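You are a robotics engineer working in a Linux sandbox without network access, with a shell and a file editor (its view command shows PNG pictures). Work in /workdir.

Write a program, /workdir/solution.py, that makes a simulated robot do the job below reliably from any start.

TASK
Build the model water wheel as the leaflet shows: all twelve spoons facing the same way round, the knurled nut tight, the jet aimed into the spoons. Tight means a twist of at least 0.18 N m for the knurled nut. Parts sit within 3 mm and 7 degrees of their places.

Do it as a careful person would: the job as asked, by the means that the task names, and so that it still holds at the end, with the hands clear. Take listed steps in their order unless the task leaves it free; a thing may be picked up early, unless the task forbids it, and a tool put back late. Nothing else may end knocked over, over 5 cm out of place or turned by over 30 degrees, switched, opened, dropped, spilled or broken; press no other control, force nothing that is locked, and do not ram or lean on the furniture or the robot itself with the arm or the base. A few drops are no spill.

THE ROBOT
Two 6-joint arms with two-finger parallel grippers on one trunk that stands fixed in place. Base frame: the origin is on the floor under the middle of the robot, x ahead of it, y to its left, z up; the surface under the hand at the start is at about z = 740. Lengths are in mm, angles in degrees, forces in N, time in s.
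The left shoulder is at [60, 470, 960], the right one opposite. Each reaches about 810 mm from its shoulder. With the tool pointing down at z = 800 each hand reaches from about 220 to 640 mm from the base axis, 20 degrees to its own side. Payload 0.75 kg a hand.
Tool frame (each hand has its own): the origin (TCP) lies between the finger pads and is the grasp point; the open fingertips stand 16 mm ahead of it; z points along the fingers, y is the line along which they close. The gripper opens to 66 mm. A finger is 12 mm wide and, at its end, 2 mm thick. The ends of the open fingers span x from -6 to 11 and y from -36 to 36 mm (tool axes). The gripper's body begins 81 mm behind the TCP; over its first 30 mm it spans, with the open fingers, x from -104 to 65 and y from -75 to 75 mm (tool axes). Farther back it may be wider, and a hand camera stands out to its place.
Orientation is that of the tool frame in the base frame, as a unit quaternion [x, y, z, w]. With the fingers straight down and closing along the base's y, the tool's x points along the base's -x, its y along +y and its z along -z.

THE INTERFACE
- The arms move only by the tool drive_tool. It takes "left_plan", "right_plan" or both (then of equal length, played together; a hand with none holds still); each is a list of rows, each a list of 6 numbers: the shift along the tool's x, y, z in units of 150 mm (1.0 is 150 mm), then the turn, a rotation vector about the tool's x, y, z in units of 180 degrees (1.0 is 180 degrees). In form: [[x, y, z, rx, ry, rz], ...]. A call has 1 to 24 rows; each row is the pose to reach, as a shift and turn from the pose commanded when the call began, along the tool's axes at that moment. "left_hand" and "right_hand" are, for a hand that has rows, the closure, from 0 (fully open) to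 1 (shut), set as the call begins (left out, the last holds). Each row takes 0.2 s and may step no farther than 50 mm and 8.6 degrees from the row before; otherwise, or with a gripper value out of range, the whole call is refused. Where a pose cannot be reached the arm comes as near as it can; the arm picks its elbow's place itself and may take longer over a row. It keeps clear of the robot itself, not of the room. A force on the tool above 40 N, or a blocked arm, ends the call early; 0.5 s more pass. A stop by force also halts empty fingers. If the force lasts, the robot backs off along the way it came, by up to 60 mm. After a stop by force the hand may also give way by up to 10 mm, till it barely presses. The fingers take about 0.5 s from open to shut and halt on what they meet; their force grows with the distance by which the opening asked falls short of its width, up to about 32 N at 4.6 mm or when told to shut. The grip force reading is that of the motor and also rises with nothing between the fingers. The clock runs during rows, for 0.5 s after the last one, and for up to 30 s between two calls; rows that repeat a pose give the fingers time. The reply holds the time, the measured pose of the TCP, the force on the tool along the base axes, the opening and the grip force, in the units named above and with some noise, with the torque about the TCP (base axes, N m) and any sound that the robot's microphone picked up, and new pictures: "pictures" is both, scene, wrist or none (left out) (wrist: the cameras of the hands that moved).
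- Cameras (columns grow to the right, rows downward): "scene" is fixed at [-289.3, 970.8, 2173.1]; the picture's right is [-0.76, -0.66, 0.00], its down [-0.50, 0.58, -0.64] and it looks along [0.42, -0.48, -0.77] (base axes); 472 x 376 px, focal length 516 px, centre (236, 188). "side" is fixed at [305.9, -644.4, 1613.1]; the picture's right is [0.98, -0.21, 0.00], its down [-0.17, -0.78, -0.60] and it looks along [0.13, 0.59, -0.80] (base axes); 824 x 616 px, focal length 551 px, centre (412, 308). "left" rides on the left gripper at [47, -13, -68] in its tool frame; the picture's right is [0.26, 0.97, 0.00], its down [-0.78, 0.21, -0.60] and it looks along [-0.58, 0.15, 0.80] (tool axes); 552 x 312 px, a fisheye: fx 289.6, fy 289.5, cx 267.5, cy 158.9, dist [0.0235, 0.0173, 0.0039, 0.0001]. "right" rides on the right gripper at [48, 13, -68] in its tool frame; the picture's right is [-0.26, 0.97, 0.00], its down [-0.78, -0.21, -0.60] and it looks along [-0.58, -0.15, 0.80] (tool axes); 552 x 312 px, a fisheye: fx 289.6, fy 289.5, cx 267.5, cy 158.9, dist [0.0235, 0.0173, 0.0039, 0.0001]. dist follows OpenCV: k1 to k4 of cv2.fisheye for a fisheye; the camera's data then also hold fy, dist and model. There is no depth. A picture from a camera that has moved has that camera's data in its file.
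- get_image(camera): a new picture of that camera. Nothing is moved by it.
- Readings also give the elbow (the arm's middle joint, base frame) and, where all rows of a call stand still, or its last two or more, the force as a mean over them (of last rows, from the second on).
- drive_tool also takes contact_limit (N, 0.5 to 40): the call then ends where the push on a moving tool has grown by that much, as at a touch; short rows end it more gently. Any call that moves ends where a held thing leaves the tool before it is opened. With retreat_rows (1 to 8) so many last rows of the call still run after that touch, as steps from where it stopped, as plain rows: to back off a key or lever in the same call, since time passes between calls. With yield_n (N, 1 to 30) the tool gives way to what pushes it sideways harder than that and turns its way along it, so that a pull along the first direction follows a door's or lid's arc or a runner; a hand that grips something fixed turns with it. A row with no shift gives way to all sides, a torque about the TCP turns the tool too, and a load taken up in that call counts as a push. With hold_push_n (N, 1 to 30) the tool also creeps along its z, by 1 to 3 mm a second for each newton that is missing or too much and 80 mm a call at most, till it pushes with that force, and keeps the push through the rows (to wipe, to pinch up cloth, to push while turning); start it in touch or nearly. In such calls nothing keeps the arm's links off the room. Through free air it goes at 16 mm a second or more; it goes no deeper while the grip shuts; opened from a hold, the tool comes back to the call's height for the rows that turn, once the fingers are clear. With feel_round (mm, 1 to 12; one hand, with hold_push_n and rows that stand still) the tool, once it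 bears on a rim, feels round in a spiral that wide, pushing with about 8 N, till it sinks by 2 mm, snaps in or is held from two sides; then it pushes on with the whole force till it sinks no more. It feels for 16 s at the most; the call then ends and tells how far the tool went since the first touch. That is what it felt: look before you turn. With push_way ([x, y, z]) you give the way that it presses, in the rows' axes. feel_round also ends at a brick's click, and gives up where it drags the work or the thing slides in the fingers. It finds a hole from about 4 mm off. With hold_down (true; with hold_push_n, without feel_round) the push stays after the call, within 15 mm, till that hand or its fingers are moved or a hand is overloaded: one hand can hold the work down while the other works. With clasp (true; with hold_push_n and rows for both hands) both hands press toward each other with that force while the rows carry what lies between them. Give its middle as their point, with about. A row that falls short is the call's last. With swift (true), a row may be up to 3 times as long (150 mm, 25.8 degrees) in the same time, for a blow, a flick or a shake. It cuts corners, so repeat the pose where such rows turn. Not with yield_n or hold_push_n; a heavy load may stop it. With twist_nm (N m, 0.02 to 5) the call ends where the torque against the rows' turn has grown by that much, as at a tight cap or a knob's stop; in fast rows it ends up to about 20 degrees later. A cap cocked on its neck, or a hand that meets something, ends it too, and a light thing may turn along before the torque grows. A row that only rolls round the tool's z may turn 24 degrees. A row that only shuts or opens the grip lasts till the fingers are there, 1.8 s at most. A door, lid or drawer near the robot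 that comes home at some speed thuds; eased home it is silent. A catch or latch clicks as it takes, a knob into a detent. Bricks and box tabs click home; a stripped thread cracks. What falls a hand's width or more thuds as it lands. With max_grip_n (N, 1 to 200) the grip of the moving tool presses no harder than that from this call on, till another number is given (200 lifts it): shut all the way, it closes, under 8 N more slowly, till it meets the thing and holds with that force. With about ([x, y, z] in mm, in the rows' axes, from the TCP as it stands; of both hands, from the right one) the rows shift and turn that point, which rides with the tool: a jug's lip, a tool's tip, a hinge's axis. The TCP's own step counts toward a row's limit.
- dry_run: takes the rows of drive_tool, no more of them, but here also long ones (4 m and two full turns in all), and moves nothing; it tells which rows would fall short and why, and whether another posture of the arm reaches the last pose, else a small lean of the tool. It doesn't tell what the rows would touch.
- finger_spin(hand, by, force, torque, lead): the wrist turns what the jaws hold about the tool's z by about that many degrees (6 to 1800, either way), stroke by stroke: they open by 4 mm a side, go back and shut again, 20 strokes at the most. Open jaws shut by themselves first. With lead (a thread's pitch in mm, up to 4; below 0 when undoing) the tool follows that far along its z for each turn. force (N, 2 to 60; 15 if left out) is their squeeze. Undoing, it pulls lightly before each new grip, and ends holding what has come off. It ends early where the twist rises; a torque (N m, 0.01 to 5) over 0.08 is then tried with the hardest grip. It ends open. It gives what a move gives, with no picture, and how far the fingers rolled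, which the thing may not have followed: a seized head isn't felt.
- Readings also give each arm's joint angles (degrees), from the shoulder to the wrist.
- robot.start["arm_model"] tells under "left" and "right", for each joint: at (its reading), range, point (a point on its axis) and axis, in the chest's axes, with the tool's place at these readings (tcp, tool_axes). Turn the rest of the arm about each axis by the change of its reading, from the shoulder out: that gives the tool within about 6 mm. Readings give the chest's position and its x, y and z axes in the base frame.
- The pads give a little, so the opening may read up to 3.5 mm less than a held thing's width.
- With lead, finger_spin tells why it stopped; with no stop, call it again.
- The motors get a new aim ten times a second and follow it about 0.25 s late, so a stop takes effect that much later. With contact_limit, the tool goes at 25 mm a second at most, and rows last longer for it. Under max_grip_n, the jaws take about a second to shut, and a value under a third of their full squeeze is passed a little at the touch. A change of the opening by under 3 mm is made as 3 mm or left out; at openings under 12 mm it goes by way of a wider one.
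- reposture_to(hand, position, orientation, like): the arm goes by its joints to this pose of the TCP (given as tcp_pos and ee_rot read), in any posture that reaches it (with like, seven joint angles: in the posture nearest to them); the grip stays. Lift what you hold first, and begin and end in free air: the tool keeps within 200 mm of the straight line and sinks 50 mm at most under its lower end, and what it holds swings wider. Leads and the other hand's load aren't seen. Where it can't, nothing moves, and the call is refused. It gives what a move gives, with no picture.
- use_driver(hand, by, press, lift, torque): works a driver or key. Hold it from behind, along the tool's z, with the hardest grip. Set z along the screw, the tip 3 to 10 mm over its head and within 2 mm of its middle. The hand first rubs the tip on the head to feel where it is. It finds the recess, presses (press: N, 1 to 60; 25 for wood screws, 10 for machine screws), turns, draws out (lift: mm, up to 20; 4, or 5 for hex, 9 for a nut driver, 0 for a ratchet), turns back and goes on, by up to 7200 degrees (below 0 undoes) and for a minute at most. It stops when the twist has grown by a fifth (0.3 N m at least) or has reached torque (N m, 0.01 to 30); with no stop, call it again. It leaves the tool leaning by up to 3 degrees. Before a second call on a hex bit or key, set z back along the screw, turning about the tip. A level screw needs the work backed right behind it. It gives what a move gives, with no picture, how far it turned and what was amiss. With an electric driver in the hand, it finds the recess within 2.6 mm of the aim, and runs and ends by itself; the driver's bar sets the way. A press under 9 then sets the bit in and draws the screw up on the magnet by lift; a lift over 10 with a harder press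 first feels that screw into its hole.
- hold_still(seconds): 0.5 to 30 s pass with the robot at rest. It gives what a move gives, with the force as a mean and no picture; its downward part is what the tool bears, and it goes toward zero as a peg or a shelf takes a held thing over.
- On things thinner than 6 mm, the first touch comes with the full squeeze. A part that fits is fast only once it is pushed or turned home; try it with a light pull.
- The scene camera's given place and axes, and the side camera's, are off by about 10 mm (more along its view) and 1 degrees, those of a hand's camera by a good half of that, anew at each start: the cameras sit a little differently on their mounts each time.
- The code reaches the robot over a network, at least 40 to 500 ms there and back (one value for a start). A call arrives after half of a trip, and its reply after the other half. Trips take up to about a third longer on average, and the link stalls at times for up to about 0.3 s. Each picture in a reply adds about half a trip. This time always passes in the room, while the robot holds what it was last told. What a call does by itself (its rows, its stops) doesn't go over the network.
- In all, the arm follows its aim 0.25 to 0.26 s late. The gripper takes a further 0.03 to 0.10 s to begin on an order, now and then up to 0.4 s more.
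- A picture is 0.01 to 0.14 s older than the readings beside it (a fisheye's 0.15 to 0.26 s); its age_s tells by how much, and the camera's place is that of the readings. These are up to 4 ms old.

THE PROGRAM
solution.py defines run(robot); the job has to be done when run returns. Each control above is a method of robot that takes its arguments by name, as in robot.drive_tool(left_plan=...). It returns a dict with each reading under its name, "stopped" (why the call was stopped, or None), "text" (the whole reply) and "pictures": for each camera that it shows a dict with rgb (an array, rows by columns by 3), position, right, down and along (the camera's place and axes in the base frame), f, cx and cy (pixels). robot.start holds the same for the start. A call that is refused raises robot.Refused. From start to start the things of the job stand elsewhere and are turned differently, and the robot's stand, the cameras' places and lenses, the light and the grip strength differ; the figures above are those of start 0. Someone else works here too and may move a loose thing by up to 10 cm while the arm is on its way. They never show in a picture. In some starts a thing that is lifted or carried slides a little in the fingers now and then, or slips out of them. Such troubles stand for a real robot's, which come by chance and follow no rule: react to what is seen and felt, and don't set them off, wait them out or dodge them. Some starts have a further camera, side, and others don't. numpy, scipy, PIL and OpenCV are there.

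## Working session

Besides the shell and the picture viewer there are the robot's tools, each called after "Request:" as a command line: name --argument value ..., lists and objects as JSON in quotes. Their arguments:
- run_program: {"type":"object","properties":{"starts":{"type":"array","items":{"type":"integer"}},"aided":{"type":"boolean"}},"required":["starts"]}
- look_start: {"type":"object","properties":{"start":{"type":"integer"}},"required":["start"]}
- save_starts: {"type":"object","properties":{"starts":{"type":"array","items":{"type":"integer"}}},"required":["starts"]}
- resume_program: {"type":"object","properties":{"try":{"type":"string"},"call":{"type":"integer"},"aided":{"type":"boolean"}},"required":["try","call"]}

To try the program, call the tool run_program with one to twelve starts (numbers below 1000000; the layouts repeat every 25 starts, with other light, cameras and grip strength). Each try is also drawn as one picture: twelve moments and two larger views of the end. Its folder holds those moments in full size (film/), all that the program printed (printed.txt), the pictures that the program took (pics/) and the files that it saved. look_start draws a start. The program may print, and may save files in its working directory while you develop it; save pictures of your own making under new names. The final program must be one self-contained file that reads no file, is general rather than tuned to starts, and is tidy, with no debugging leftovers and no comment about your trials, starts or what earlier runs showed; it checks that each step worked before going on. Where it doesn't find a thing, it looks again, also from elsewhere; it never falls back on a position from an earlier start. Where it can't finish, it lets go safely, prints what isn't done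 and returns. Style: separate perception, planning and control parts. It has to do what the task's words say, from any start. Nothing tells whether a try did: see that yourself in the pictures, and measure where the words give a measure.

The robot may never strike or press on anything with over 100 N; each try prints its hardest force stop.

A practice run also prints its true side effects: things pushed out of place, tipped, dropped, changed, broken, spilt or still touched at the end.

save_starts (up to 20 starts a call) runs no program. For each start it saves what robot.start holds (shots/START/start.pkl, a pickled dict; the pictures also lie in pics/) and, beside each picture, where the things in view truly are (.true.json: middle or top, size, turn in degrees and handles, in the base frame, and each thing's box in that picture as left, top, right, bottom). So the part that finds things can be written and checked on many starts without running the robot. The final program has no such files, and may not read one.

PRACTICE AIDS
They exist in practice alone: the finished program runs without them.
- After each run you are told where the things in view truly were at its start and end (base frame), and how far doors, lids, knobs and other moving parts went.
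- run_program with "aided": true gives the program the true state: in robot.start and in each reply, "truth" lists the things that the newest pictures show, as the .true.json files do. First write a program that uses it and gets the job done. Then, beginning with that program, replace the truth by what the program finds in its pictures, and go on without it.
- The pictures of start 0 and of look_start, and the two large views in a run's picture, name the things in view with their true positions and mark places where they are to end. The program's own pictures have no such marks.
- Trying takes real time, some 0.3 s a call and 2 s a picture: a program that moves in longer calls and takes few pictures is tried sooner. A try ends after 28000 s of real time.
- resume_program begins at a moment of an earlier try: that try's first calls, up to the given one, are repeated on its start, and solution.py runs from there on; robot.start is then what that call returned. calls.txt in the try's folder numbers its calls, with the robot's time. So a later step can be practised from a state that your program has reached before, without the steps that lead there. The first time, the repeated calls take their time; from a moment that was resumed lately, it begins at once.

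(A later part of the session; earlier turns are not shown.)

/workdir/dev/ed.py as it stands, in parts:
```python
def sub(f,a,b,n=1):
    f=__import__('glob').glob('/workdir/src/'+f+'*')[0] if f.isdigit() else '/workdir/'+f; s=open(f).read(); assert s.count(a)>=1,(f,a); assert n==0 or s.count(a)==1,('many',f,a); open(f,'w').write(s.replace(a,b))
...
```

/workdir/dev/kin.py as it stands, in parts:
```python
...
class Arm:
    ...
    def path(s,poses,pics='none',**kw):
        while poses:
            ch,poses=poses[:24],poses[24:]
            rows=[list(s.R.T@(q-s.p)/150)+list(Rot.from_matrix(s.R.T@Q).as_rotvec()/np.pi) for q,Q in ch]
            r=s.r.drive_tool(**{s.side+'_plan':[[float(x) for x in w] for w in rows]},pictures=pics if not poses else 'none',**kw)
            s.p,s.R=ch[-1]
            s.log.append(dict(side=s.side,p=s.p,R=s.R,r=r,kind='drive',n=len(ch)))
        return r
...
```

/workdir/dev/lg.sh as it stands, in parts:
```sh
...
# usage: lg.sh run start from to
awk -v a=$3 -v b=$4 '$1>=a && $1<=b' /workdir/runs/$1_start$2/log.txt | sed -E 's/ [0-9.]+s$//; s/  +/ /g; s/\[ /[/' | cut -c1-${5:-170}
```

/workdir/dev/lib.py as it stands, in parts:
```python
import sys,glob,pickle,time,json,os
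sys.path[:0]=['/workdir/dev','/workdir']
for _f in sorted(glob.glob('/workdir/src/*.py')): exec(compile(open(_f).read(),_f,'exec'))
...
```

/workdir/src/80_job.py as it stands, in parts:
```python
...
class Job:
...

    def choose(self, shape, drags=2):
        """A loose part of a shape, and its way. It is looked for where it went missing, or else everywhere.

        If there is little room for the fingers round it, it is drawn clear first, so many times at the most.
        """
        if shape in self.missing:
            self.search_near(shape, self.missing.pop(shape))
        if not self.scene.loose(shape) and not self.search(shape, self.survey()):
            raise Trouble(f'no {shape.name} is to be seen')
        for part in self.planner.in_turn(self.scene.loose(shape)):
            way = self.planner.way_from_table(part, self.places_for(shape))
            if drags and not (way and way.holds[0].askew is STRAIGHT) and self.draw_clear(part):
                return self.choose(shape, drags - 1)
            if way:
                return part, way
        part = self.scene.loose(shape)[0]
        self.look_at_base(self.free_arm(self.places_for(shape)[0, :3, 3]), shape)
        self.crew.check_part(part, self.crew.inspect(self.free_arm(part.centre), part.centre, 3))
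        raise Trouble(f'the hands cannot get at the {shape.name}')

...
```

```bash
cd /workdir; cut -c1-110 v/dry.out | grep -v "^[0-9]* [0-9]*s calls.*turns . $" | sed -E 's/rows.*turns//' ; grep -c FAILED v/dry.out; for s in 44 42; do grep -E "PART|MOVED|drag|TROUBLE|mat " runs/028_start$s/log.txt | sed -E 's/ +/ /g; s/array//g' | cut -c1-190; done
```

```text
0 51s calls 789  3 ! drag l [471.5 162.1 744.2] [25.  0.  0.] cost 0.6 [-0.  0. -5.] [
1 47s calls 808  6 ! drag l [397.5 399.2 749. ] [ 0. 25.  0.] cost 0.4 [-0. -0. -5.] [
2 16s calls 687  4 ! drag l [502.4 396.1 750. ] [ 0. 25.  0.] cost 0.2 [-0. -0. -5.] [
3 24s calls 714  3 ! drag l [389.7 402.3 744.6] [12.5 21.7  0. ] cost 0.6 [-0. -0. -5.
5 50s calls 734  4 ! drag l [287.5 260.7 749.8] [-12.5 -21.7   0. ] cost 0.9 [-0.  0. 
7 25s calls 677  3 ! drag l [377.1 393.3 745. ] [12.5 21.7  0. ] cost 0.7 [-0.  0. -5.
8 24s calls 691  5 ! drag l [246.3 207.4 745.6] [-21.7  12.5   0. ] cost 0.5 [-0.  0. 
9 36s calls 686  2 ! drag l [514.2 398.4 748.2] [ 0. 25.  0.] cost 0.6 [-0. -0. -5.] [
11 26s calls 691  2 ! drag l [344.5 199.  748.9] [-21.7 -12.5   0. ] cost 0.5 [-0.  0.
14 27s calls 742  4 ! drag l [287.1 311.7 745.1] [-21.7 -12.5   0. ] cost 0.3 [-0.  0.
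17 39s calls 728  3 ! drag l [464.3 455.9 745.9] [12.5 21.7  0. ] cost 0.2 [-0. -0. -5
18 27s calls 730  5 ! drag l [336.6 303.8 744.6] [-12.5 -21.7   0. ] cost 0.2 [-0.  0.
0
42 PART nut [ 439.9 -446.3 756.5] [-0. 0. 1.] roomy 218
56 drag nut r 2 m 0.37 [-2. 2.7 3.9 1.6 -3.9 -0.2] 0.1s
56 drag nut r 2 m 1.09 [-7.6 2.2 -0.5 -2.5 -0.5 -0.2] 0.0s
56 drag nut r 2 m 1.10 [-0.1 2.2 -0.5 -2.8 -0.5 -0.1] 0.0s
56 drag nut r 2 m 1.09 [ 7.4 2.2 -0.5 -2.7 -0.5 -0.1] 0.0s
56 ! drag r [ 439.7 -446.5 756.5] [-25. 0. 0.] cost 0.15 [-2.5 1. -6.1] [-23.2 0.2 -4.5] -> [-15.1 2.2 -0.5]
56 MOVED [ 0. -0. 1.] 166
56 PART washer [ 343.7 -490.7 743.6] [-0. 0. 1.] roomy 81
67 drag washer r 2 m 0.19 [ 4.1 -1.8 2.1 -4.1 -2.2 0.1] 0.0s
67 drag washer r 2 m 0.29 [ 4.5 1.3 -0.6 0.2 -0.1 -0. ] 0.0s
67 drag washer r 2 m 1.09 [ 4.1 -6. -0.3 1.1 -0.5 -0.1] 0.0s
67 drag washer r 2 m 1.10 [ 0.4 0.5 -0.3 1.1 -0.5 -0.1] 0.0s
67 ! drag r [ 344.1 -490.6 744.2] [ 12.5 -21.7 0. ] cost 0.15 [ 0.6 -0.5 -1.6] [ 12.6 -20.1 -2.5] -> [ 11.6 -19. -0.3]
67 MOVED [ 0. -0. 1.] 124
67 PART spoon [345.7 303.6 745.1] [ 0. -1. 0.] roomy 0
79 drag spoon l 2 m 0.28 [ 3. -5.1 -0.4 -6.9 2.5 4.3] 0.1s
79 drag spoon l 2 m 0.33 [ 3.1 -3.7 0.1 -4.4 4.5 3.1] 0.0s
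79 drag spoon l 2 m 0.96 [-6.8 -4.6 -2.6 -2.4 -1.3 1.6] 0.0s
79 drag spoon l 2 m 0.99 [-0.5 -0.9 -2.5 -1.4 -1.3 1.4] 0.0s
79 ! drag l [345.1 303.8 746.6] [-21.7 -12.5 0. ] cost 0.49 [ 2.5 -1.1 -0.8] [-17. -12.6 -0.3] -> [-19.9 -12.1 -2.6]
79 MOVED [-0. -1. -0.] 105
79 PART spoon [349.8 200. 749.7] [ 0.1 -0.6 0.8] roomy 0
91 drag spoon l 2 m 0.91 [ -3.1 -0.4 -4.2 -17.2 5.1 -0.9] 0.1s
91 drag spoon l 2 m 0.92 [ 3.9 0.1 -3.5 -12.9 4.4 -3.4] 0.0s
91 drag spoon l 2 m 0.56 [ 3.7 1.1 -1.2 11.4 -7.2 0.8] 0.0s
91 drag spoon l 2 m 0.37 [ 5.1 2.4 -4.6 4.1 4.9 -5.2] 0.0s
91 ! drag l [350.2 200. 750.4] [-25. 0. 0.] cost 0.16 [-0.3 -0.6 -5.4] [-24.5 0.2 -5.4] -> [-3.8 -0.1 -2.7]
91 MOVED [0.1 1. 0.1] 0
91 PART spoon [325.2 291.7 744. ] [-0. -1. -0.] roomy 105
103 drag spoon l 2 m 0.18 [ 0.6 -0.2 -2.2 -2.4 3.4 4.4] 0.1s
103 drag spoon l 2 m 0.43 [ -4.2 2.8 2.2 0.5 -11.7 0.1] 0.0s
103 drag spoon l 2 m 0.93 [-6.1 -1.8 -0.3 -0.3 -1.9 3.4] 0.0s
103 drag spoon l 2 m 0.95 [ 1.2 -1.6 -0.1 1. -2.1 3.2] 0.0s
103 ! drag l [326.2 292.2 744.5] [-25. 0. 0.] cost 0.47 [ 2.8 -0.2 0.7] [-18.8 -1.8 0.9] -> [-21.2 -1.7 -0.2]
103 MOVED [-0. -1. -0.1] 121
103 PART spoon [346.5 199.9 747.6] [0.1 1. 0.1] roomy 0
114 drag spoon l 2 m 0.32 [ 0.7 1.1 -2.5 -1.1 -0.1 1.9] 0.1s
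114 drag spoon l 2 m 0.35 [ 0.7 0.7 2.1 -5.5 0.7 0.7] 0.0s
114 drag spoon l 2 m 0.94 [-3.9 1.8 0.3 0.2 0.7 1.3] 0.0s
114 drag spoon l 2 m 1.00 [ 2.1 -1.3 -0.4 -3.6 -0.3 -0.4] 0.0s
114 ! drag l [346. 199.2 746.9] [-21.7 12.5 0. ] cost 0.51 [ 1. -1. 0.4] [-18.4 8.9 0.5] -> [-17.4 9.9 -0.3]
114 MOVED [-0. 1. 0.1] 118
43 PART nut [ 399.6 -300.7 755.9] [-0. 0. 1.] roomy 181
43 MOVED [-0. 0. 1.] 181
43 PART washer [ 325.5 -372.7 753.9] [0. 0. 1.] roomy 138
55 drag washer r 2 m 0.39 [ 0.6 0.5 0.7 -3. -6.1 -0.1] 0.1s
55 drag washer r 2 m 1.09 [-4.5 0.1 0.3 -0.3 0.7 -0.1] 0.0s
55 drag washer r 2 m 1.09 [ 2.9 0.1 0.3 -0.4 0.8 -0.1] 0.0s
55 drag washer r 2 m 0.30 [-1.7 2.4 -1.1 0.3 -6.7 -0.2] 0.0s
55 ! drag r [ 325.6 -372.7 753.9] [-25. 0. 0.] cost 0.16 [1.9 1.2 1.3] [-18.6 1. 0.2] -> [-12.1 0.1 0.3]
55 MOVED [-0. -0. 1.] 123
55 PART spoon [299.8 189.2 749. ] [ 0. -0.8 0.7] roomy 0
68 drag spoon l 2 m 0.97 [ -1.4 -3.8 1.4 -14.8 -1.7 -2. ] 0.1s
68 drag spoon l 2 m 0.97 [ 5.9 -3.9 1.3 -14.9 -1.7 -2.7] 0.0s
68 drag spoon l 2 m 0.35 [-0.5 1.7 -2.8 11.3 3.7 4.5] 0.0s
68 drag spoon l 2 m 0.30 [ 5. 1.9 -1.9 2.4 -1.2 -1.7] 0.0s
68 ! drag l [299.4 190.1 747. ] [-25. 0. 0.] cost 0.84 [-0.8 -2. 0.2] [-25.8 -0.7 -4.5] -> [-1.6 -3.9 1.5]
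68 MOVED [ 0. -0.9 0.4] 0
68 PART spoon [376.3 422. 756.4] [ 0. -0.9 0.4] roomy 0
79 drag spoon l 2 m 0.97 [-3.3 6. -0.3 -9.9 -3.5 2.5] 0.1s
79 drag spoon l 2 m 0.97 [ -3.3 -1.5 -0.3 -10. -3.5 2.6] 0.0s
79 drag spoon l 2 m 0.57 [ 0.5 -5. -1.8 9.8 6.1 12. ] 0.0s
79 drag spoon l 2 m 0.33 [ 1.8 -3.2 0.2 0.4 -7.5 -11.2] 0.0s
79 ! drag l [376.1 421.7 756.6] [ 0. 25. 0.] cost 0.61 [ 2.2 -0.4 -1. ] [-0.8 24.8 -5.2] -> [-3.3 6.1 -0.5]
79 MOVED [-0. -1. 0.2] 70
79 PART spoon [463.8 455.1 745.8] [ 0. -1. 0.1] roomy 0
90 drag spoon l 2 m 0.33 [ 1.9 1.1 -0.2 -2.7 2.4 -0.6] 0.1s
90 drag spoon l 2 m 0.31 [-0.2 -0.3 1.3 0.2 2. 2.8] 0.0s
90 drag spoon l 2 m 0.86 [ 4.4 4.7 -3.1 -2.6 -0.8 -0.6] 0.0s
90 drag spoon l 2 m 0.86 [ 0.5 -1.6 -2.9 -2.2 -1. -0.9] 0.0s
90 ! drag l [463.4 455.4 746.9] [12.5 21.7 0. ] cost 0.28 [ 1.2 0.4 -1.3] [14.2 18.6 -1.2] -> [12. 17.5 -3.7]
90 MOVED [ 0. -1. -0.] 18
90 PART spoon [297.8 186.2 748.5] [ 0. -0.9 0.4] roomy 0
102 drag spoon l 2 m 0.44 [-1.1 -0.1 -0.1 0.4 11.7 -5.8] 0.1s
102 drag spoon l 2 m 0.86 [ -4. 2.2 -1. -16.7 -0.6 -2.8] 0.0s
102 drag spoon l 2 m 0.86 [ 2.4 -1.6 -1. -17.1 -0.6 -2.9] 0.0s
102 drag spoon l 2 m 0.65 [ 5.7 -6.3 -1.1 -4.8 -6.1 1.4] 0.0s
102 ! drag l [297.6 187.4 746.4] [-21.7 12.5 0. ] cost 2.28 [ 0.3 0.9 -1.1] [-20.2 11.1 -1.6] -> [-10.8 5.9 -1.4]
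102 MOVED [ 0. -1. -0.] 104
102 PART spoon [372.8 427.7 756.1] [-0. -1. 0.2] roomy 70
113 drag spoon l 2 m 0.22 [ 0.4 1.7 1.3 -1.1 -5.9 2.1] 0.1s
113 drag spoon l 2 m 0.39 [-3.8 4.2 -0.9 -4.2 7.7 -2.1] 0.0s
113 drag spoon l 2 m 0.35 [-0.9 3.8 0.3 2.2 -7.7 -2.8] 0.0s
113 drag spoon l 2 m 0.56 [ 4.6 1.7 -3.3 -0.9 10.3 8.7] 0.0s
113 ! drag l [372.6 427.5 757. ] [ 0. 25. 0.] cost 0.40 [ 2.2 -0.9 -0.8] [-0.4 25.6 -5.8] -> [ 4.6 24.2 -3.3]
113 TROUBLE the spoon is not where it was
113 PART spoon [475.4 473. 743.2] [ 0. -1. -0.] roomy 18
113 MOVED [ 0. -1. -0.] 18
```

```bash
cd /workdir; python3 - <<'EOF'
import sys; sys.path[:0]=['/workdir/dev']
from ed import *
sub('80',"def choose(self, shape, drags=2)","def choose(self, shape, drags=3)")
EOF
cat build.py; awk 'length>120{n++} END{print n}' src/*.py; cat src/20_shapes.py src/55_calibrate.py
```

```text
import glob,sys
parts=[open(f).read().strip('\n') for f in sorted(glob.glob('/workdir/src/*.py'))]
open('/workdir/'+(sys.argv[1] if len(sys.argv)>1 else 'solution.py'),'w').write('\n\n\n'.join(parts)+'\n')
39
# ----------------------------------------------------------------------------------------------------------------
# Shapes
# ----------------------------------------------------------------------------------------------------------------

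FIELD_REACH = 15.0


class Solid:
    """A body given by a test for inner points and by points on its edges.

    An edge point has a tangent (zero on a smooth surface) and the normals on its two sides.
    """

    def __init__(self, rows, inside):
        self.points, self.tangents, self.first, self.second = (np.concatenate(part) for part in zip(*rows))
        self.inside = inside

    def placed(self, pose):
        """The solid after a move, which may also stretch it."""
        back = np.linalg.inv(pose)
        row = (apply(pose, self.points), unit(self.tangents @ pose[:3, :3].T),
               unit(self.first @ back[:3, :3]), unit(self.second @ back[:3, :3]))
        return Solid([row], lambda points: self.inside(apply(back, points)))


def area_test(loops):
    """A test for points of the plane inside the first loop and outside the others."""
    low = loops[0].min(0) - 1
    size = np.ceil((loops[0].max(0) + 1 - low) * 4).astype(int)
    area = np.zeros(size[::-1], np.uint8)
    cv2.fillPoly(area, [np.round((loop - low) * 64).astype(np.int32) for loop in loops], 1, shift=4)

    def test(a, b):
        cols = np.clip(np.round((a - low[0]) * 4).astype(int), 0, size[0] - 1)
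        rows = np.clip(np.round((b - low[1]) * 4).astype(int), 0, size[1] - 1)
        return area[rows, cols] > 0
    return test


def sides_of(loop, hole=False):
    """For each side of a plane loop: its ends, its outward normal, the normal before it, and if it starts sharp."""
    after = np.roll(loop, -1, 0)
    counter_clockwise = (loop[:, 0] * after[:, 1] - loop[:, 1] * after[:, 0]).sum() > 0
    normals = unit((after - loop)[:, ::-1] * [1, -1]) * (1 if counter_clockwise != hole else -1)
    before = np.roll(normals, 1, 0)
    return zip(loop, after, normals, before, dot(normals, before) < 0.93)


def spaced(a, b, spacing):
    count = max(1, int(round(np.linalg.norm(np.subtract(b, a)) / spacing)))
    return np.asarray(a, float) + np.outer((np.arange(count) + 0.5) / count, np.subtract(b, a))


def edge_row(points, tangent, first, second):
    return tuple(np.broadcast_to(np.asarray(part, float), points.shape) for part in (points, tangent, first, second))


def prism(loops, low, high, spacing=2.5):
    """An outline with holes, drawn out along z."""
    loops = [np.array(loop, float) for loop in loops]
    rows = []
    for index, loop in enumerate(loops):
        for a, b, normal, before, sharp in sides_of(loop, index > 0):
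            for z, cap in ((low, -UP), (high, UP)):
                rows.append(edge_row(spaced([*a, z], [*b, z], spacing), unit([*(b - a), 0]), [*normal, 0], cap))
            rows.append(edge_row(spaced([*a, low], [*a, high], spacing), UP * sharp, [*normal, 0], [*before, 0]))
    test = area_test(loops)
    return Solid(rows, lambda p: test(p[:, 0], p[:, 1]) & (p[:, 2] >= low) & (p[:, 2] <= high))


def lathe(profile, spacing=2.5):
    """A closed profile (radius, height) turned about z."""
    profile = np.array(profile, float)
    rows = []

    def ring(vector, angles):
        return np.c_[vector[0] * np.cos(angles), vector[0] * np.sin(angles), np.full(len(angles), vector[1])]

    for a, b, normal, before, sharp in sides_of(profile):
        if a[0] > 0:
            angles = np.linspace(0, 2 * np.pi, max(8, int(round(2 * np.pi * a[0] / spacing))), endpoint=False)
            rows.append((ring(a, angles), ring([sharp, 0], angles + np.pi / 2), ring(normal, angles),
                         ring(before, angles)))
        if abs(normal[0]) > 0.02 and a[0] + b[0] > 0 and np.linalg.norm(b - a) > 1.2:
            angles = np.linspace(0, 2 * np.pi, 36, endpoint=False)
            for point in spaced(a, b, spacing):
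                rows.append((ring(point, angles), np.zeros((36, 3)), ring(normal, angles - np.pi / 36),
                             ring(normal, angles + np.pi / 36)))
    test = area_test([profile])
    return Solid(rows, lambda p: test(np.hypot(p[:, 0], p[:, 1]), p[:, 2]))


def loft(sections, spacing=2.5):
    """A body through rectangles (z, least x, most x, least y, most y), given by falling z."""
    sections = np.array(sections, float)
    loops = [np.array([(a, c, z), (b, c, z), (b, d, z), (a, d, z)]) for z, a, b, c, d in sections]
    rows = []
    for index, (upper, lower) in enumerate(zip(loops, loops[1:])):
        along = np.roll(upper, -1, 0) - upper
        normals = unit(cross(lower - upper, along))
        for k in range(4):
            rows.append(edge_row(spaced(upper[k], lower[k], spacing), unit(lower[k] - upper[k]), normals[k],
                                 normals[k - 1]))
            if index == 0:
                rows.append(edge_row(spaced(upper[k], upper[k] + along[k], spacing / 2), unit(along[k]), normals[k], UP))

    def inside(points):
        a, b, c, d = (np.interp(-points[:, 2], -sections[:, 0], bound) for bound in sections.T[1:])
        x, y, z = points.T
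        return (x >= a) & (x <= b) & (y >= c) & (y <= d) & (z <= sections[0, 0]) & (z >= sections[-1, 0])
    return Solid(rows, inside)


def rectangle(length, width, x=0.0, y=0.0):
    return [(x + a * length / 2, y + b * width / 2) for a, b in ((-1, -1), (1, -1), (1, 1), (-1, 1))]


def circle(radius, count=24):
    angles = np.linspace(0, 2 * np.pi, count, endpoint=False)
    return radius * np.c_[np.cos(angles), np.sin(angles)]


def block(length, width, low, high, x=0.0, y=0.0, spacing=2.5):
    return prism([rectangle(length, width, x, y)], low, high, spacing)


def tube(inner, outer, low, high, spacing=2.5):
    return lathe([(inner, low), (outer, low), (outer, high), (inner, high)], spacing)


def depths_in(grid, most):
    """For each cell of a grid, how many cells away the nearest one is that is not set, up to a most."""
    flat = np.array([cv2.distanceTransform(np.uint8(layer), cv2.DIST_L2, cv2.DIST_MASK_PRECISE) for layer in grid])
    across = -np.square(np.arange(-most, most + 1.0))[:, None, None]
    return np.sqrt(ndimage.grey_erosion(np.square(np.minimum(flat, most)), structure=across))


class Shape:
    """A rigid thing made of solids: its edges, and the space that it fills."""

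    def __init__(self, name, solids, cell=1.0, mass=0.0):
        self.name, self.solids, self.cell, self.mass = name, solids, cell, mass
        self.points, self.tangents, self.first, self.second = (
            np.concatenate([getattr(solid, name) for solid in solids]).astype(np.float32)
            for name in ('points', 'tangents', 'first', 'second'))
        self.sharp = self.tangents.any(1)
        self.low, self.high = self.points.min(0) - 2 * cell, self.points.max(0) + 2 * cell
        self.centre = (self.low + self.high) / 2
        self.radius = float(np.linalg.norm(self.points - self.centre, axis=1).max())

    @cached_property
    def filled(self):
        grid = np.zeros(np.ceil((self.high - self.low) / self.cell).astype(int), bool)
        for solid in self.solids:
            first = ((solid.points.min(0) - self.low) / self.cell - 1).astype(int)
            last = np.minimum(((solid.points.max(0) - self.low) / self.cell + 2).astype(int), grid.shape)
            part = grid[tuple(slice(a, b) for a, b in zip(first, last))]
            cells = np.indices(part.shape[1:]).reshape(2, -1).T
            for index, layer in enumerate(part):
                points = (np.c_[np.full(len(cells), index), cells] + first + 0.5) * self.cell + self.low
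                layer |= solid.inside(points).reshape(layer.shape)
        return grid

    @cached_property
    def skin(self):
        """Points that cover the surface."""
        cells = np.argwhere(self.filled & ~ndimage.binary_erosion(self.filled))
        _, kept = np.unique((cells * self.cell // 3).astype(int) @ [1 << 20, 1 << 10, 1], return_index=True)
        return np.r_[(cells[kept] + 0.5) * self.cell + self.low, self.points[self.sharp]].astype(np.float32)

    @cached_property
    def outline(self):
        """Fewer points of the surface, a few hundred, with the outermost among them."""
        points = self.skin[np.argsort(-np.linalg.norm(self.skin - self.centre, axis=1))]
        return points[np.unique((points // (self.radius / 9)).astype(int) @ [1 << 20, 1 << 10, 1], return_index=True)[1]]

    @cached_property
    def corners(self):
        """The outermost points in some directions."""
        ways = np.array(list(itertools.product((-1, 0, 1), repeat=3))) + 0.01
        return self.points[np.unique((self.points @ ways.T).argmax(0))]

    @cached_property
    def inner(self):
        """Some points spread through the inside."""
        cells = np.argwhere(self.filled)
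        return (cells[np.random.default_rng(0).integers(len(cells), size=200)] + 0.5) * self.cell + self.low

    @cached_property
    def field(self):
        """The distance to the surface (below zero inside), on a grid that reaches beyond the shape."""
        margin = int(np.ceil(FIELD_REACH / self.cell))
        grid = np.pad(self.filled, margin)
        return np.where(grid, 0.5 - depths_in(grid, margin + 1), depths_in(~grid, margin + 1) - 0.5) * self.cell

    def distances(self, points):
        """How far points are from the surface; FIELD_REACH at the most."""
        cells = (points - self.low) / self.cell + np.ceil(FIELD_REACH / self.cell) - 0.5
        near = ((cells > 0) & (cells < np.array(self.field.shape) - 1)).all(-1)
        out = np.full(near.shape, FIELD_REACH)
        out[near] = np.minimum(ndimage.map_coordinates(self.field, cells[near].T, order=1), FIELD_REACH)
        return out

    def holds(self, points):
        cells = ((points - self.low) / self.cell).astype(np.int32)
        np.clip(cells, 0, np.array(self.filled.shape) - 1, out=cells)
        return self.filled[cells[..., 0], cells[..., 1], cells[..., 2]]

    def hides(self, points, eye):
        """Which points are behind the shape as seen from the eye (all in the shape's frame)."""
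        way = unit(eye - points).astype(np.float32)
        with np.errstate(divide='ignore', invalid='ignore'):
            a, b = (self.low - points) / way, (self.high - points) / way
        enter, leave = np.maximum(np.minimum(a, b).max(1), 1.2), np.maximum(a, b).min(1)
        hidden = np.zeros(len(points), bool)
        rays = np.flatnonzero(leave > enter)
        if len(rays):
            lengths = (leave - enter)[rays]
            steps = np.linspace(0, 1, int(np.clip(lengths.max() / 2, 3, 32)), dtype=np.float32) ** 1.4
            along = enter[rays, None] + lengths[:, None] * steps
            hidden[rays] = self.holds(points[rays, None] + way[rays, None] * along[..., None]).any(1)
        return hidden

    def edges(self, eye, most=None):
        """The edge points seen from the eye (in the shape's frame): their numbers, and the way across the edge."""
        sight = unit(eye.astype(np.float32) - self.points)
        first, second = dot(self.first, sight), dot(self.second, sight)
        ids = np.flatnonzero((first * second < 0) | (self.sharp & (first > 0) & (second > 0)))
        if most and len(ids) > 1.5 * most:
            ids = ids[np.linspace(0, len(ids) - 1, int(1.5 * most)).astype(int)]
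        sight, middle = sight[ids], self.first[ids] + self.second[ids]
        across = np.where(self.sharp[ids, None], cross(self.tangents[ids], sight),
                          middle - dot(middle, sight)[:, None] * sight)
        across *= np.where(dot(across, middle) < 0, -1, 1)[:, None]
        clear = self.first[ids] * (first[ids, None] > -0.1) + self.second[ids] * (second[ids, None] > -0.1)
        seen = (dot(across, across) > 0.05) & ~self.hides(self.points[ids] + 0.9 * self.cell * clear, eye)
        return ids[seen], unit(across[seen])
# ----------------------------------------------------------------------------------------------------------------
# Perception: calibration
# ----------------------------------------------------------------------------------------------------------------

FLAT_SD = np.array([20, 20, 0.05, 0.01, 0.01, 5])


def unmasked(view):
    """A view in which the hand's own fingers count too."""
    bare = copy.copy(view)
    bare.free = cv2.erode(np.ones_like(view.free), np.ones((5, 5)), borderValue=0)
    return bare


def finger_ends(view):
    return [Thing(FINGER_END, view.tool @ pose) for pose in finger_poses(view.gap)]


def finger_blocks(view, spread, columns):
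    """Matches for the ends of the hand's own fingers; they bear on the camera's place on its mount."""
    bare = unmasked(view)
    return [(match_edges(bare, trace_edges(bare, end), spread), columns, -adjoint(view.pose))
            for end in finger_ends(view)]


def mean_view(views):
    """The mean of views of one camera: the fingers stay sharp and all else fades."""
    view = copy.copy(views[0])
    view.rgb, view.tensors = np.mean([view.rgb for view in views], 0), {}
    return view


def calibrate_eye(survey):
    """Finds the camera's place on its mount, as that from which the fingers look as they do."""
    fingers, errors = survey[-1], survey[-1].calibration.errors[12:]

    def fit(start):
        errors[:] = *start, 0, 0, 0
        fingers.locate()
        for spread in (6, 4, 3, 2, 1.5):
            errors[:] += best_step(finger_blocks(fingers, spread, np.arange(6)), Calibration.SD[12:], errors, spread)
            fingers.locate()
        return sum(edge_share([unmasked(fingers)], end) for end in finger_ends(fingers)), errors.copy()

    steps = np.mgrid[-20:21:1.5, -20:21:1.5, -28:29:4].reshape(3, -1).T
    moves = fingers.pose @ np.array([shift(-step) for step in steps]) @ inverse(fingers.pose)
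    scores = sum(edge_scores([unmasked(fingers)], end, moves) for end in finger_ends(fingers))
    errors[:] = max(map(fit, errors[:3] + steps[np.argsort(-scores)[:12]]), key=lambda item: item[0])[1]


def calibrate_wrist(survey):
    """Finds the errors of the wrist's joints roughly, as those with which the views agree best on the table's colours."""
    views, calibration = survey[:-1], survey[-1].calibration
    grid = np.mgrid[240:660:8, -500:500:8, TABLE + 8:TABLE + 9].reshape(3, -1).T
    grid = grid[grid[:, 1] * INWARD[calibration.side] < 100]
    colours = [cv2.GaussianBlur(view.colours(view.rgb)[..., 1:], (0, 0), 2) for view in views]

    def disagreement(errors):
        calibration.errors[3:6] = errors
        values, weights = [], []
        for view, colour in zip(views, colours):
            view.pose = calibration.tool(view.joints) @ calibration.eye
            pixels = view.pixels(grid)
            values.append(sample(colour, pixels))
            weights.append(view.shows(pixels) * unit(grid - view.place)[:, 2] ** 4)
        values, weights = np.array(values), np.array(weights)[..., None]
        mean = (values * weights).sum(0) / (weights.sum(0) + 1e-9)
        return (np.minimum(abs(values - mean), 0.2) * weights).sum() / weights.sum()

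    start = min(itertools.product((-4, 0, 4), (-4, 0, 4), [0]), key=disagreement)
    simplex = np.r_[[start], start + 2 * np.eye(3)]
    best = optimize.minimize(disagreement, start, method='Nelder-Mead', options=dict(initial_simplex=simplex, xatol=0.25))
    calibration.errors[3:6] = best.x


def calibrate_colour(survey):
    chart = Chart(survey[:-1], TABLE, np.array([[200, -600], [800, 600]]), 8.0)
    colours = chart.colours[chart.seen]
    wood = np.percentile(colours, 60, axis=0)
    for _ in range(5):
        wood = np.average(colours, 0, np.exp(-np.square((colours - wood) / [0.3, 0.1, 0.1]).sum(1)) + 1e-9)
    survey[-1].calibration.wood += wood


def calibrate(surveys, landmarks, spreads):
    """Adjusts the arms' calibrations, and the places of landmarks that lie flat on the table, to the views.

    Both are given by side. The last view of each survey is the one of its fingers.
    """
    calibrations = [views[0].calibration for views in surveys.values()]
    things = list(dict.fromkeys(itertools.chain(*landmarks.values())))
    columns = {item: 18 * k + np.arange(18) for k, item in enumerate(calibrations)}
    columns.update({item: 18 * len(calibrations) + 6 * k + np.arange(6) for k, item in enumerate(things)})
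    sd = np.r_[np.tile(Calibration.SD, len(calibrations)), np.tile(FLAT_SD, len(things))]
    for spread in spreads:
        blocks = []
        for side, (*views, fingers) in surveys.items():
            own = columns[fingers.calibration]
            blocks += 4 * finger_blocks(fingers, min(spread, 2), own[12:])
            for view in views:
                slopes = view.calibration.slopes(view.joints)
                blocks += [(match_edges(view, trace_edges(view, thing, landmarks[side], 400), spread),
                            np.r_[own, columns[thing]], np.c_[-slopes, adjoint(thing.pose)])
                           for thing in landmarks[side] if np.linalg.norm((thing.place - view.place)[:2]) < 480]
        gone = np.concatenate([item.errors for item in calibrations] + [np.zeros(6 * len(things))])
        step = best_step(blocks, sd, gone, spread)
        for item in calibrations:
            item.errors += step[columns[item]]
        for thing in things:
            moved = thing.pose @ nudge(step[columns[thing]])
            thing.pose = shift(*moved[:2, 3], TABLE) @ rz(heading(moved[:2, 0]))
        for view in itertools.chain(*surveys.values()):
            view.locate()


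def mismatch(surveys, mats):
    """The move that lays what the right arm has seen on what the left has seen, judged by each other's mats."""
    middle = (mats[LEFT].place + mats[RIGHT].place) / 2
    moves = level_moves(middle, range(-36, 37, 4), range(-36, 37, 4), (-3, -1.5, 0, 1.5, 3))
    scores = sum(edge_scores(best_views(surveys[side][:-1], (middle + mat.place) / 2, 5), mat, poses)
                 for side, mat, poses in ((LEFT, mats[RIGHT], moves), (RIGHT, mats[LEFT], np.linalg.inv(moves))))
    return moves[scores.argmax()]


def read_surveys(views):
    """Calibrates both arms by their surveys. Returns the rack, the tray, the stand and the leaflet."""
    surveys, mats, stands = {}, {}, {}
    for side, shape in ((LEFT, RACK), (RIGHT, TRAY)):
        own = [view for view in views if view.calibration.side == side]
        surveys[side] = own + [mean_view(own)]
        for step in (calibrate_eye, calibrate_wrist, calibrate_colour):
            step(surveys[side])
            for view in surveys[side]:
                view.locate()
        mats[side] = find_landmark(own, shape, np.array([[150, -330], [800, 330]]) - [0, 300 * INWARD[side]])
        stands[side] = find_landmark(own, STAND, [[150, -350], [800, 300]])
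        calibrate({side: surveys[side]}, {side: [mats[side], stands[side]]}, (6, 4, 3, 2))
    move = mismatch(surveys, mats)
    errors = surveys[RIGHT][0].calibration.errors
    errors[0] += heading(move[:2, 0])
    errors[6:9] += apply(move, SHOULDERS[RIGHT]) - SHOULDERS[RIGHT]
    for thing in (mats[RIGHT], stands[RIGHT]):
        thing.pose = move @ thing.pose
    for view in surveys[RIGHT]:
        view.locate()
    calibrate(surveys, {side: [*mats.values(), stands[side]] for side in surveys}, (5, 4, 3, 2, 1.5, 1.2))
    if min(edge_share(surveys[side][:-1], mats[side], slack=2.0) for side in surveys) < 0.55:
        raise Trouble('the rack and the tray cannot be made out')
    return *mats.values(), stands[views[-1].calibration.side], find_leaflet(views, *mats.values())
```

```bash
cd /workdir; awk 'length>120{print FILENAME":"FNR": "$0}' src/*.py | sed 's/^src\///' | sed -E 's/^([0-9]+)_[a-z]+.py/\1/'; python3 -c "import pyflakes" ; python3 -c "import pycodestyle"; cut -c1-60 v/dry.out | tail -5; grep -c FAILED v/dry.out
```

```text
20:105:                 rows.append(edge_row(spaced(upper[k], upper[k] + along[k], spacing / 2), unit(along[k]), normals[k], UP))
20:175:         return points[np.unique((points // (self.radius / 9)).astype(int) @ [1 << 20, 1 << 10, 1], return_index=True)[1]]
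35:96: FINGER_RINGS = np.array([finger_ring(z) for z in (15.1, 12, 9, 5, 1, -4, -9, -15, -21, -28, -36, -42, -47, -55, -62, -72)])
50:34:     return (ramp(colours[..., 1], -0.02, -0.12) * ramp(colours[..., 1], -0.45, -0.35) * ramp(colours[..., 0], -0.45, -0.15)
50:83:                 sums[window] += np.dstack([colours, edges, tint(colours) if tint else 0 * weight, np.ones_like(weight)]) * weight[..., None]
50:117:         if not any(np.linalg.norm((thing.centre - other.centre)[:2]) < apart and alike(thing, other) for _, other in kept):
50:126:     return all(angle_between(a.pose[:3, axis], b.pose[:3, axis]) < 35 for axis in ((0, 2) if a.shape is NOZZLE else (0,)))
50:132:     merits = [view.shows(view.pixels(around)).mean() ** 2 * (view.place - point)[2] / np.square(view.place - point).sum()
50:138:     return np.concatenate([[0.0]] + [support(view, trace, slack) for view, trace in trace_all(views, thing, others, 300)])
50:170:     near = [other for other in others if other.shape is thing.shape and np.linalg.norm(other.centre - thing.centre) < 18]
50:206:     tries = [align(near[:4], guess.at(guess.pose @ twin), sd, (6, 4, 2.4), most=120) for twin in LOOKS[guess.shape].twins]
55:52:     """Finds the errors of the wrist's joints roughly, as those with which the views agree best on the table's colours."""
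55:72:     best = optimize.minimize(disagreement, start, method='Nelder-Mead', options=dict(initial_simplex=simplex, xatol=0.25))
58:27:     return best_of([fitted(views, thing, sd, NARROW, others, pivot), fitted(views, thing, sd, WIDE, others, pivot, 0.01)])
58:46:         starts = [Thing(shape, pinch @ shift(x, 0, z) @ ry(angle) @ inverse(pinch) @ pose @ rx(roll)) for x, z, angle, roll
60:23:     """Joint angles, from one to the next of which the arm can go straight, ending at the goal; None if there are none."""
60:37:         pose, back = arm.calibration.tool(joints), unit((SHOULDERS[arm.side] - arm.calibration.tool(joints)[:3, 3]) * [1, 1, 0])
60:38:         poses = [shift(UP * up + back * inward) @ pose for up, inward in ((50, 0), (50, 50), (110, 30), (110, 110), (0, 90))]
60:40:         return [joints] + [via for via in arm.calibration.rough_joints(poses) if joint_room(via) > 0 and free(joints, via)]
60:45:     pairs = sorted(itertools.product(firsts, lasts), key=lambda p: travel(start, p[0]) + travel(*p) + travel(p[1], goal))
60:92:     stops = [(-14, 300, -12, 0), (-10, 470, 0, 0), (0, 620, 15, 10), (25, 630, 10, -20), (48, 660, 18, 0), (30, 470, -10, 15),
60:96:     return [viewpoint(calibration, apply(shift(SHOULDERS[side] * [1, 1, 0]) @ rz(INWARD[side] * bearing), [reach, 0, TABLE]),
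62:58:             + [grip for yaw in (0, 90) for grip in pinches(shift(0, 0, -10) @ rz(yaw), 18.1, range(-100, 101, 20), (2.0,), 0.5)])
62:75:              HUB: lambda: round_pinches(60, 16.5, upright, (4.0,), 90) + round_pinches(44, 23.6, upright, (3.0,), cost=1.0),
62:101:     return ((tip[0] - 26) / 7) ** 2 + 0.5 * max(tip[2] + 1, 0) + 10 * max(along[0] + 0.15, 0) + 12 * (grip.pose[0, 0] > 0)
64:12: MEETING_PLACES = ((0, -90, 170, 90), (0.3, -90, 170, 130), (0.6, -130, 110, 130), (1, -120, -150, 130), (1.5, -130, 0, 170))
64:96:             costs = np.array([tail.cost + pair_costs(tail.holds[0].grip, [way.holds[0].grip for way in own]) for tail in fitting])
64:129:         costs[some] += self.room_costs(part.pose, [grips[k] for k in some], others, *((TIGHT_ROOM, RUB) if tight else ()))
64:229:                 costs = extra + sum(reach_costs(self.calibrations[side], poses @ grip.pose, poses @ backed(grip.pose, 2))
64:281:                 found.append(Stroke(means[first] + grip.cost - count * step / 30, side, grip, headings[first:first + count]))
64:282:         return min((stroke for stroke in found if np.isfinite(stroke.cost)), key=lambda stroke: stroke.cost, default=None)
64:290:         return max(range(-SLOTS // 2, SLOTS // 2), key=lambda count: (handy & np.roll(free, count)).sum() - abs(count) / 9)
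64:314:         """The shift of the stand, not far from its home, after which a hand will get at the socket; None if none helps."""
70:66:         return np.array(sag_and_friction(self.side, joints, 0.0 if self.load is None else self.load.shape.mass)) + self.trims
70:82:             rows += poses_between(before, pose, int(max(np.linalg.norm(step[:3]) / 47, np.linalg.norm(step[3:]) / 8.3)) + 1)
70:91:         reply = self.ask(self.robot.drive_tool, **{self.side + '_plan': plan, self.side + '_hand': self.closure}, **options)
70:107:         reply = self.play([tool_pose(self.side, joints) for joints in commands], pictures='wrist' if picture else 'none')
70:124:                 shares = np.interp(np.arange(1, count + 1), [0, 1, count - 1, count], [0, 0.5, count - 1.5, count - 1]) / (count - 1)
80:121:         return np.array([all(thing is part for thing in self.scene.at_place(shape, pose)) for pose in self.places_for(shape)])
11 26s calls 691 rows 6460 pics 196 turns 2 ! drag l [344.5 
14 27s calls 742 rows 6805 pics 210 turns 4 ! drag l [287.1 
17 39s calls 728 rows 6794 pics 206 turns 3 ! drag l [464.3 
18 27s calls 730 rows 6891 pics 204 turns 5 ! drag l [336.6 
19 45s calls 786 rows 7287 pics 212 turns 4 ! drag l [347.  
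0Traceback (most recent call last):
  File "<string>", line 1, in <module>
    import pyflakes
ModuleNotFoundError: No module named 'pyflakes'
Traceback (most recent call last):
  File "<string>", line 1, in <module>
    import pycodestyle
ModuleNotFoundError: No module named 'pycodestyle'
```

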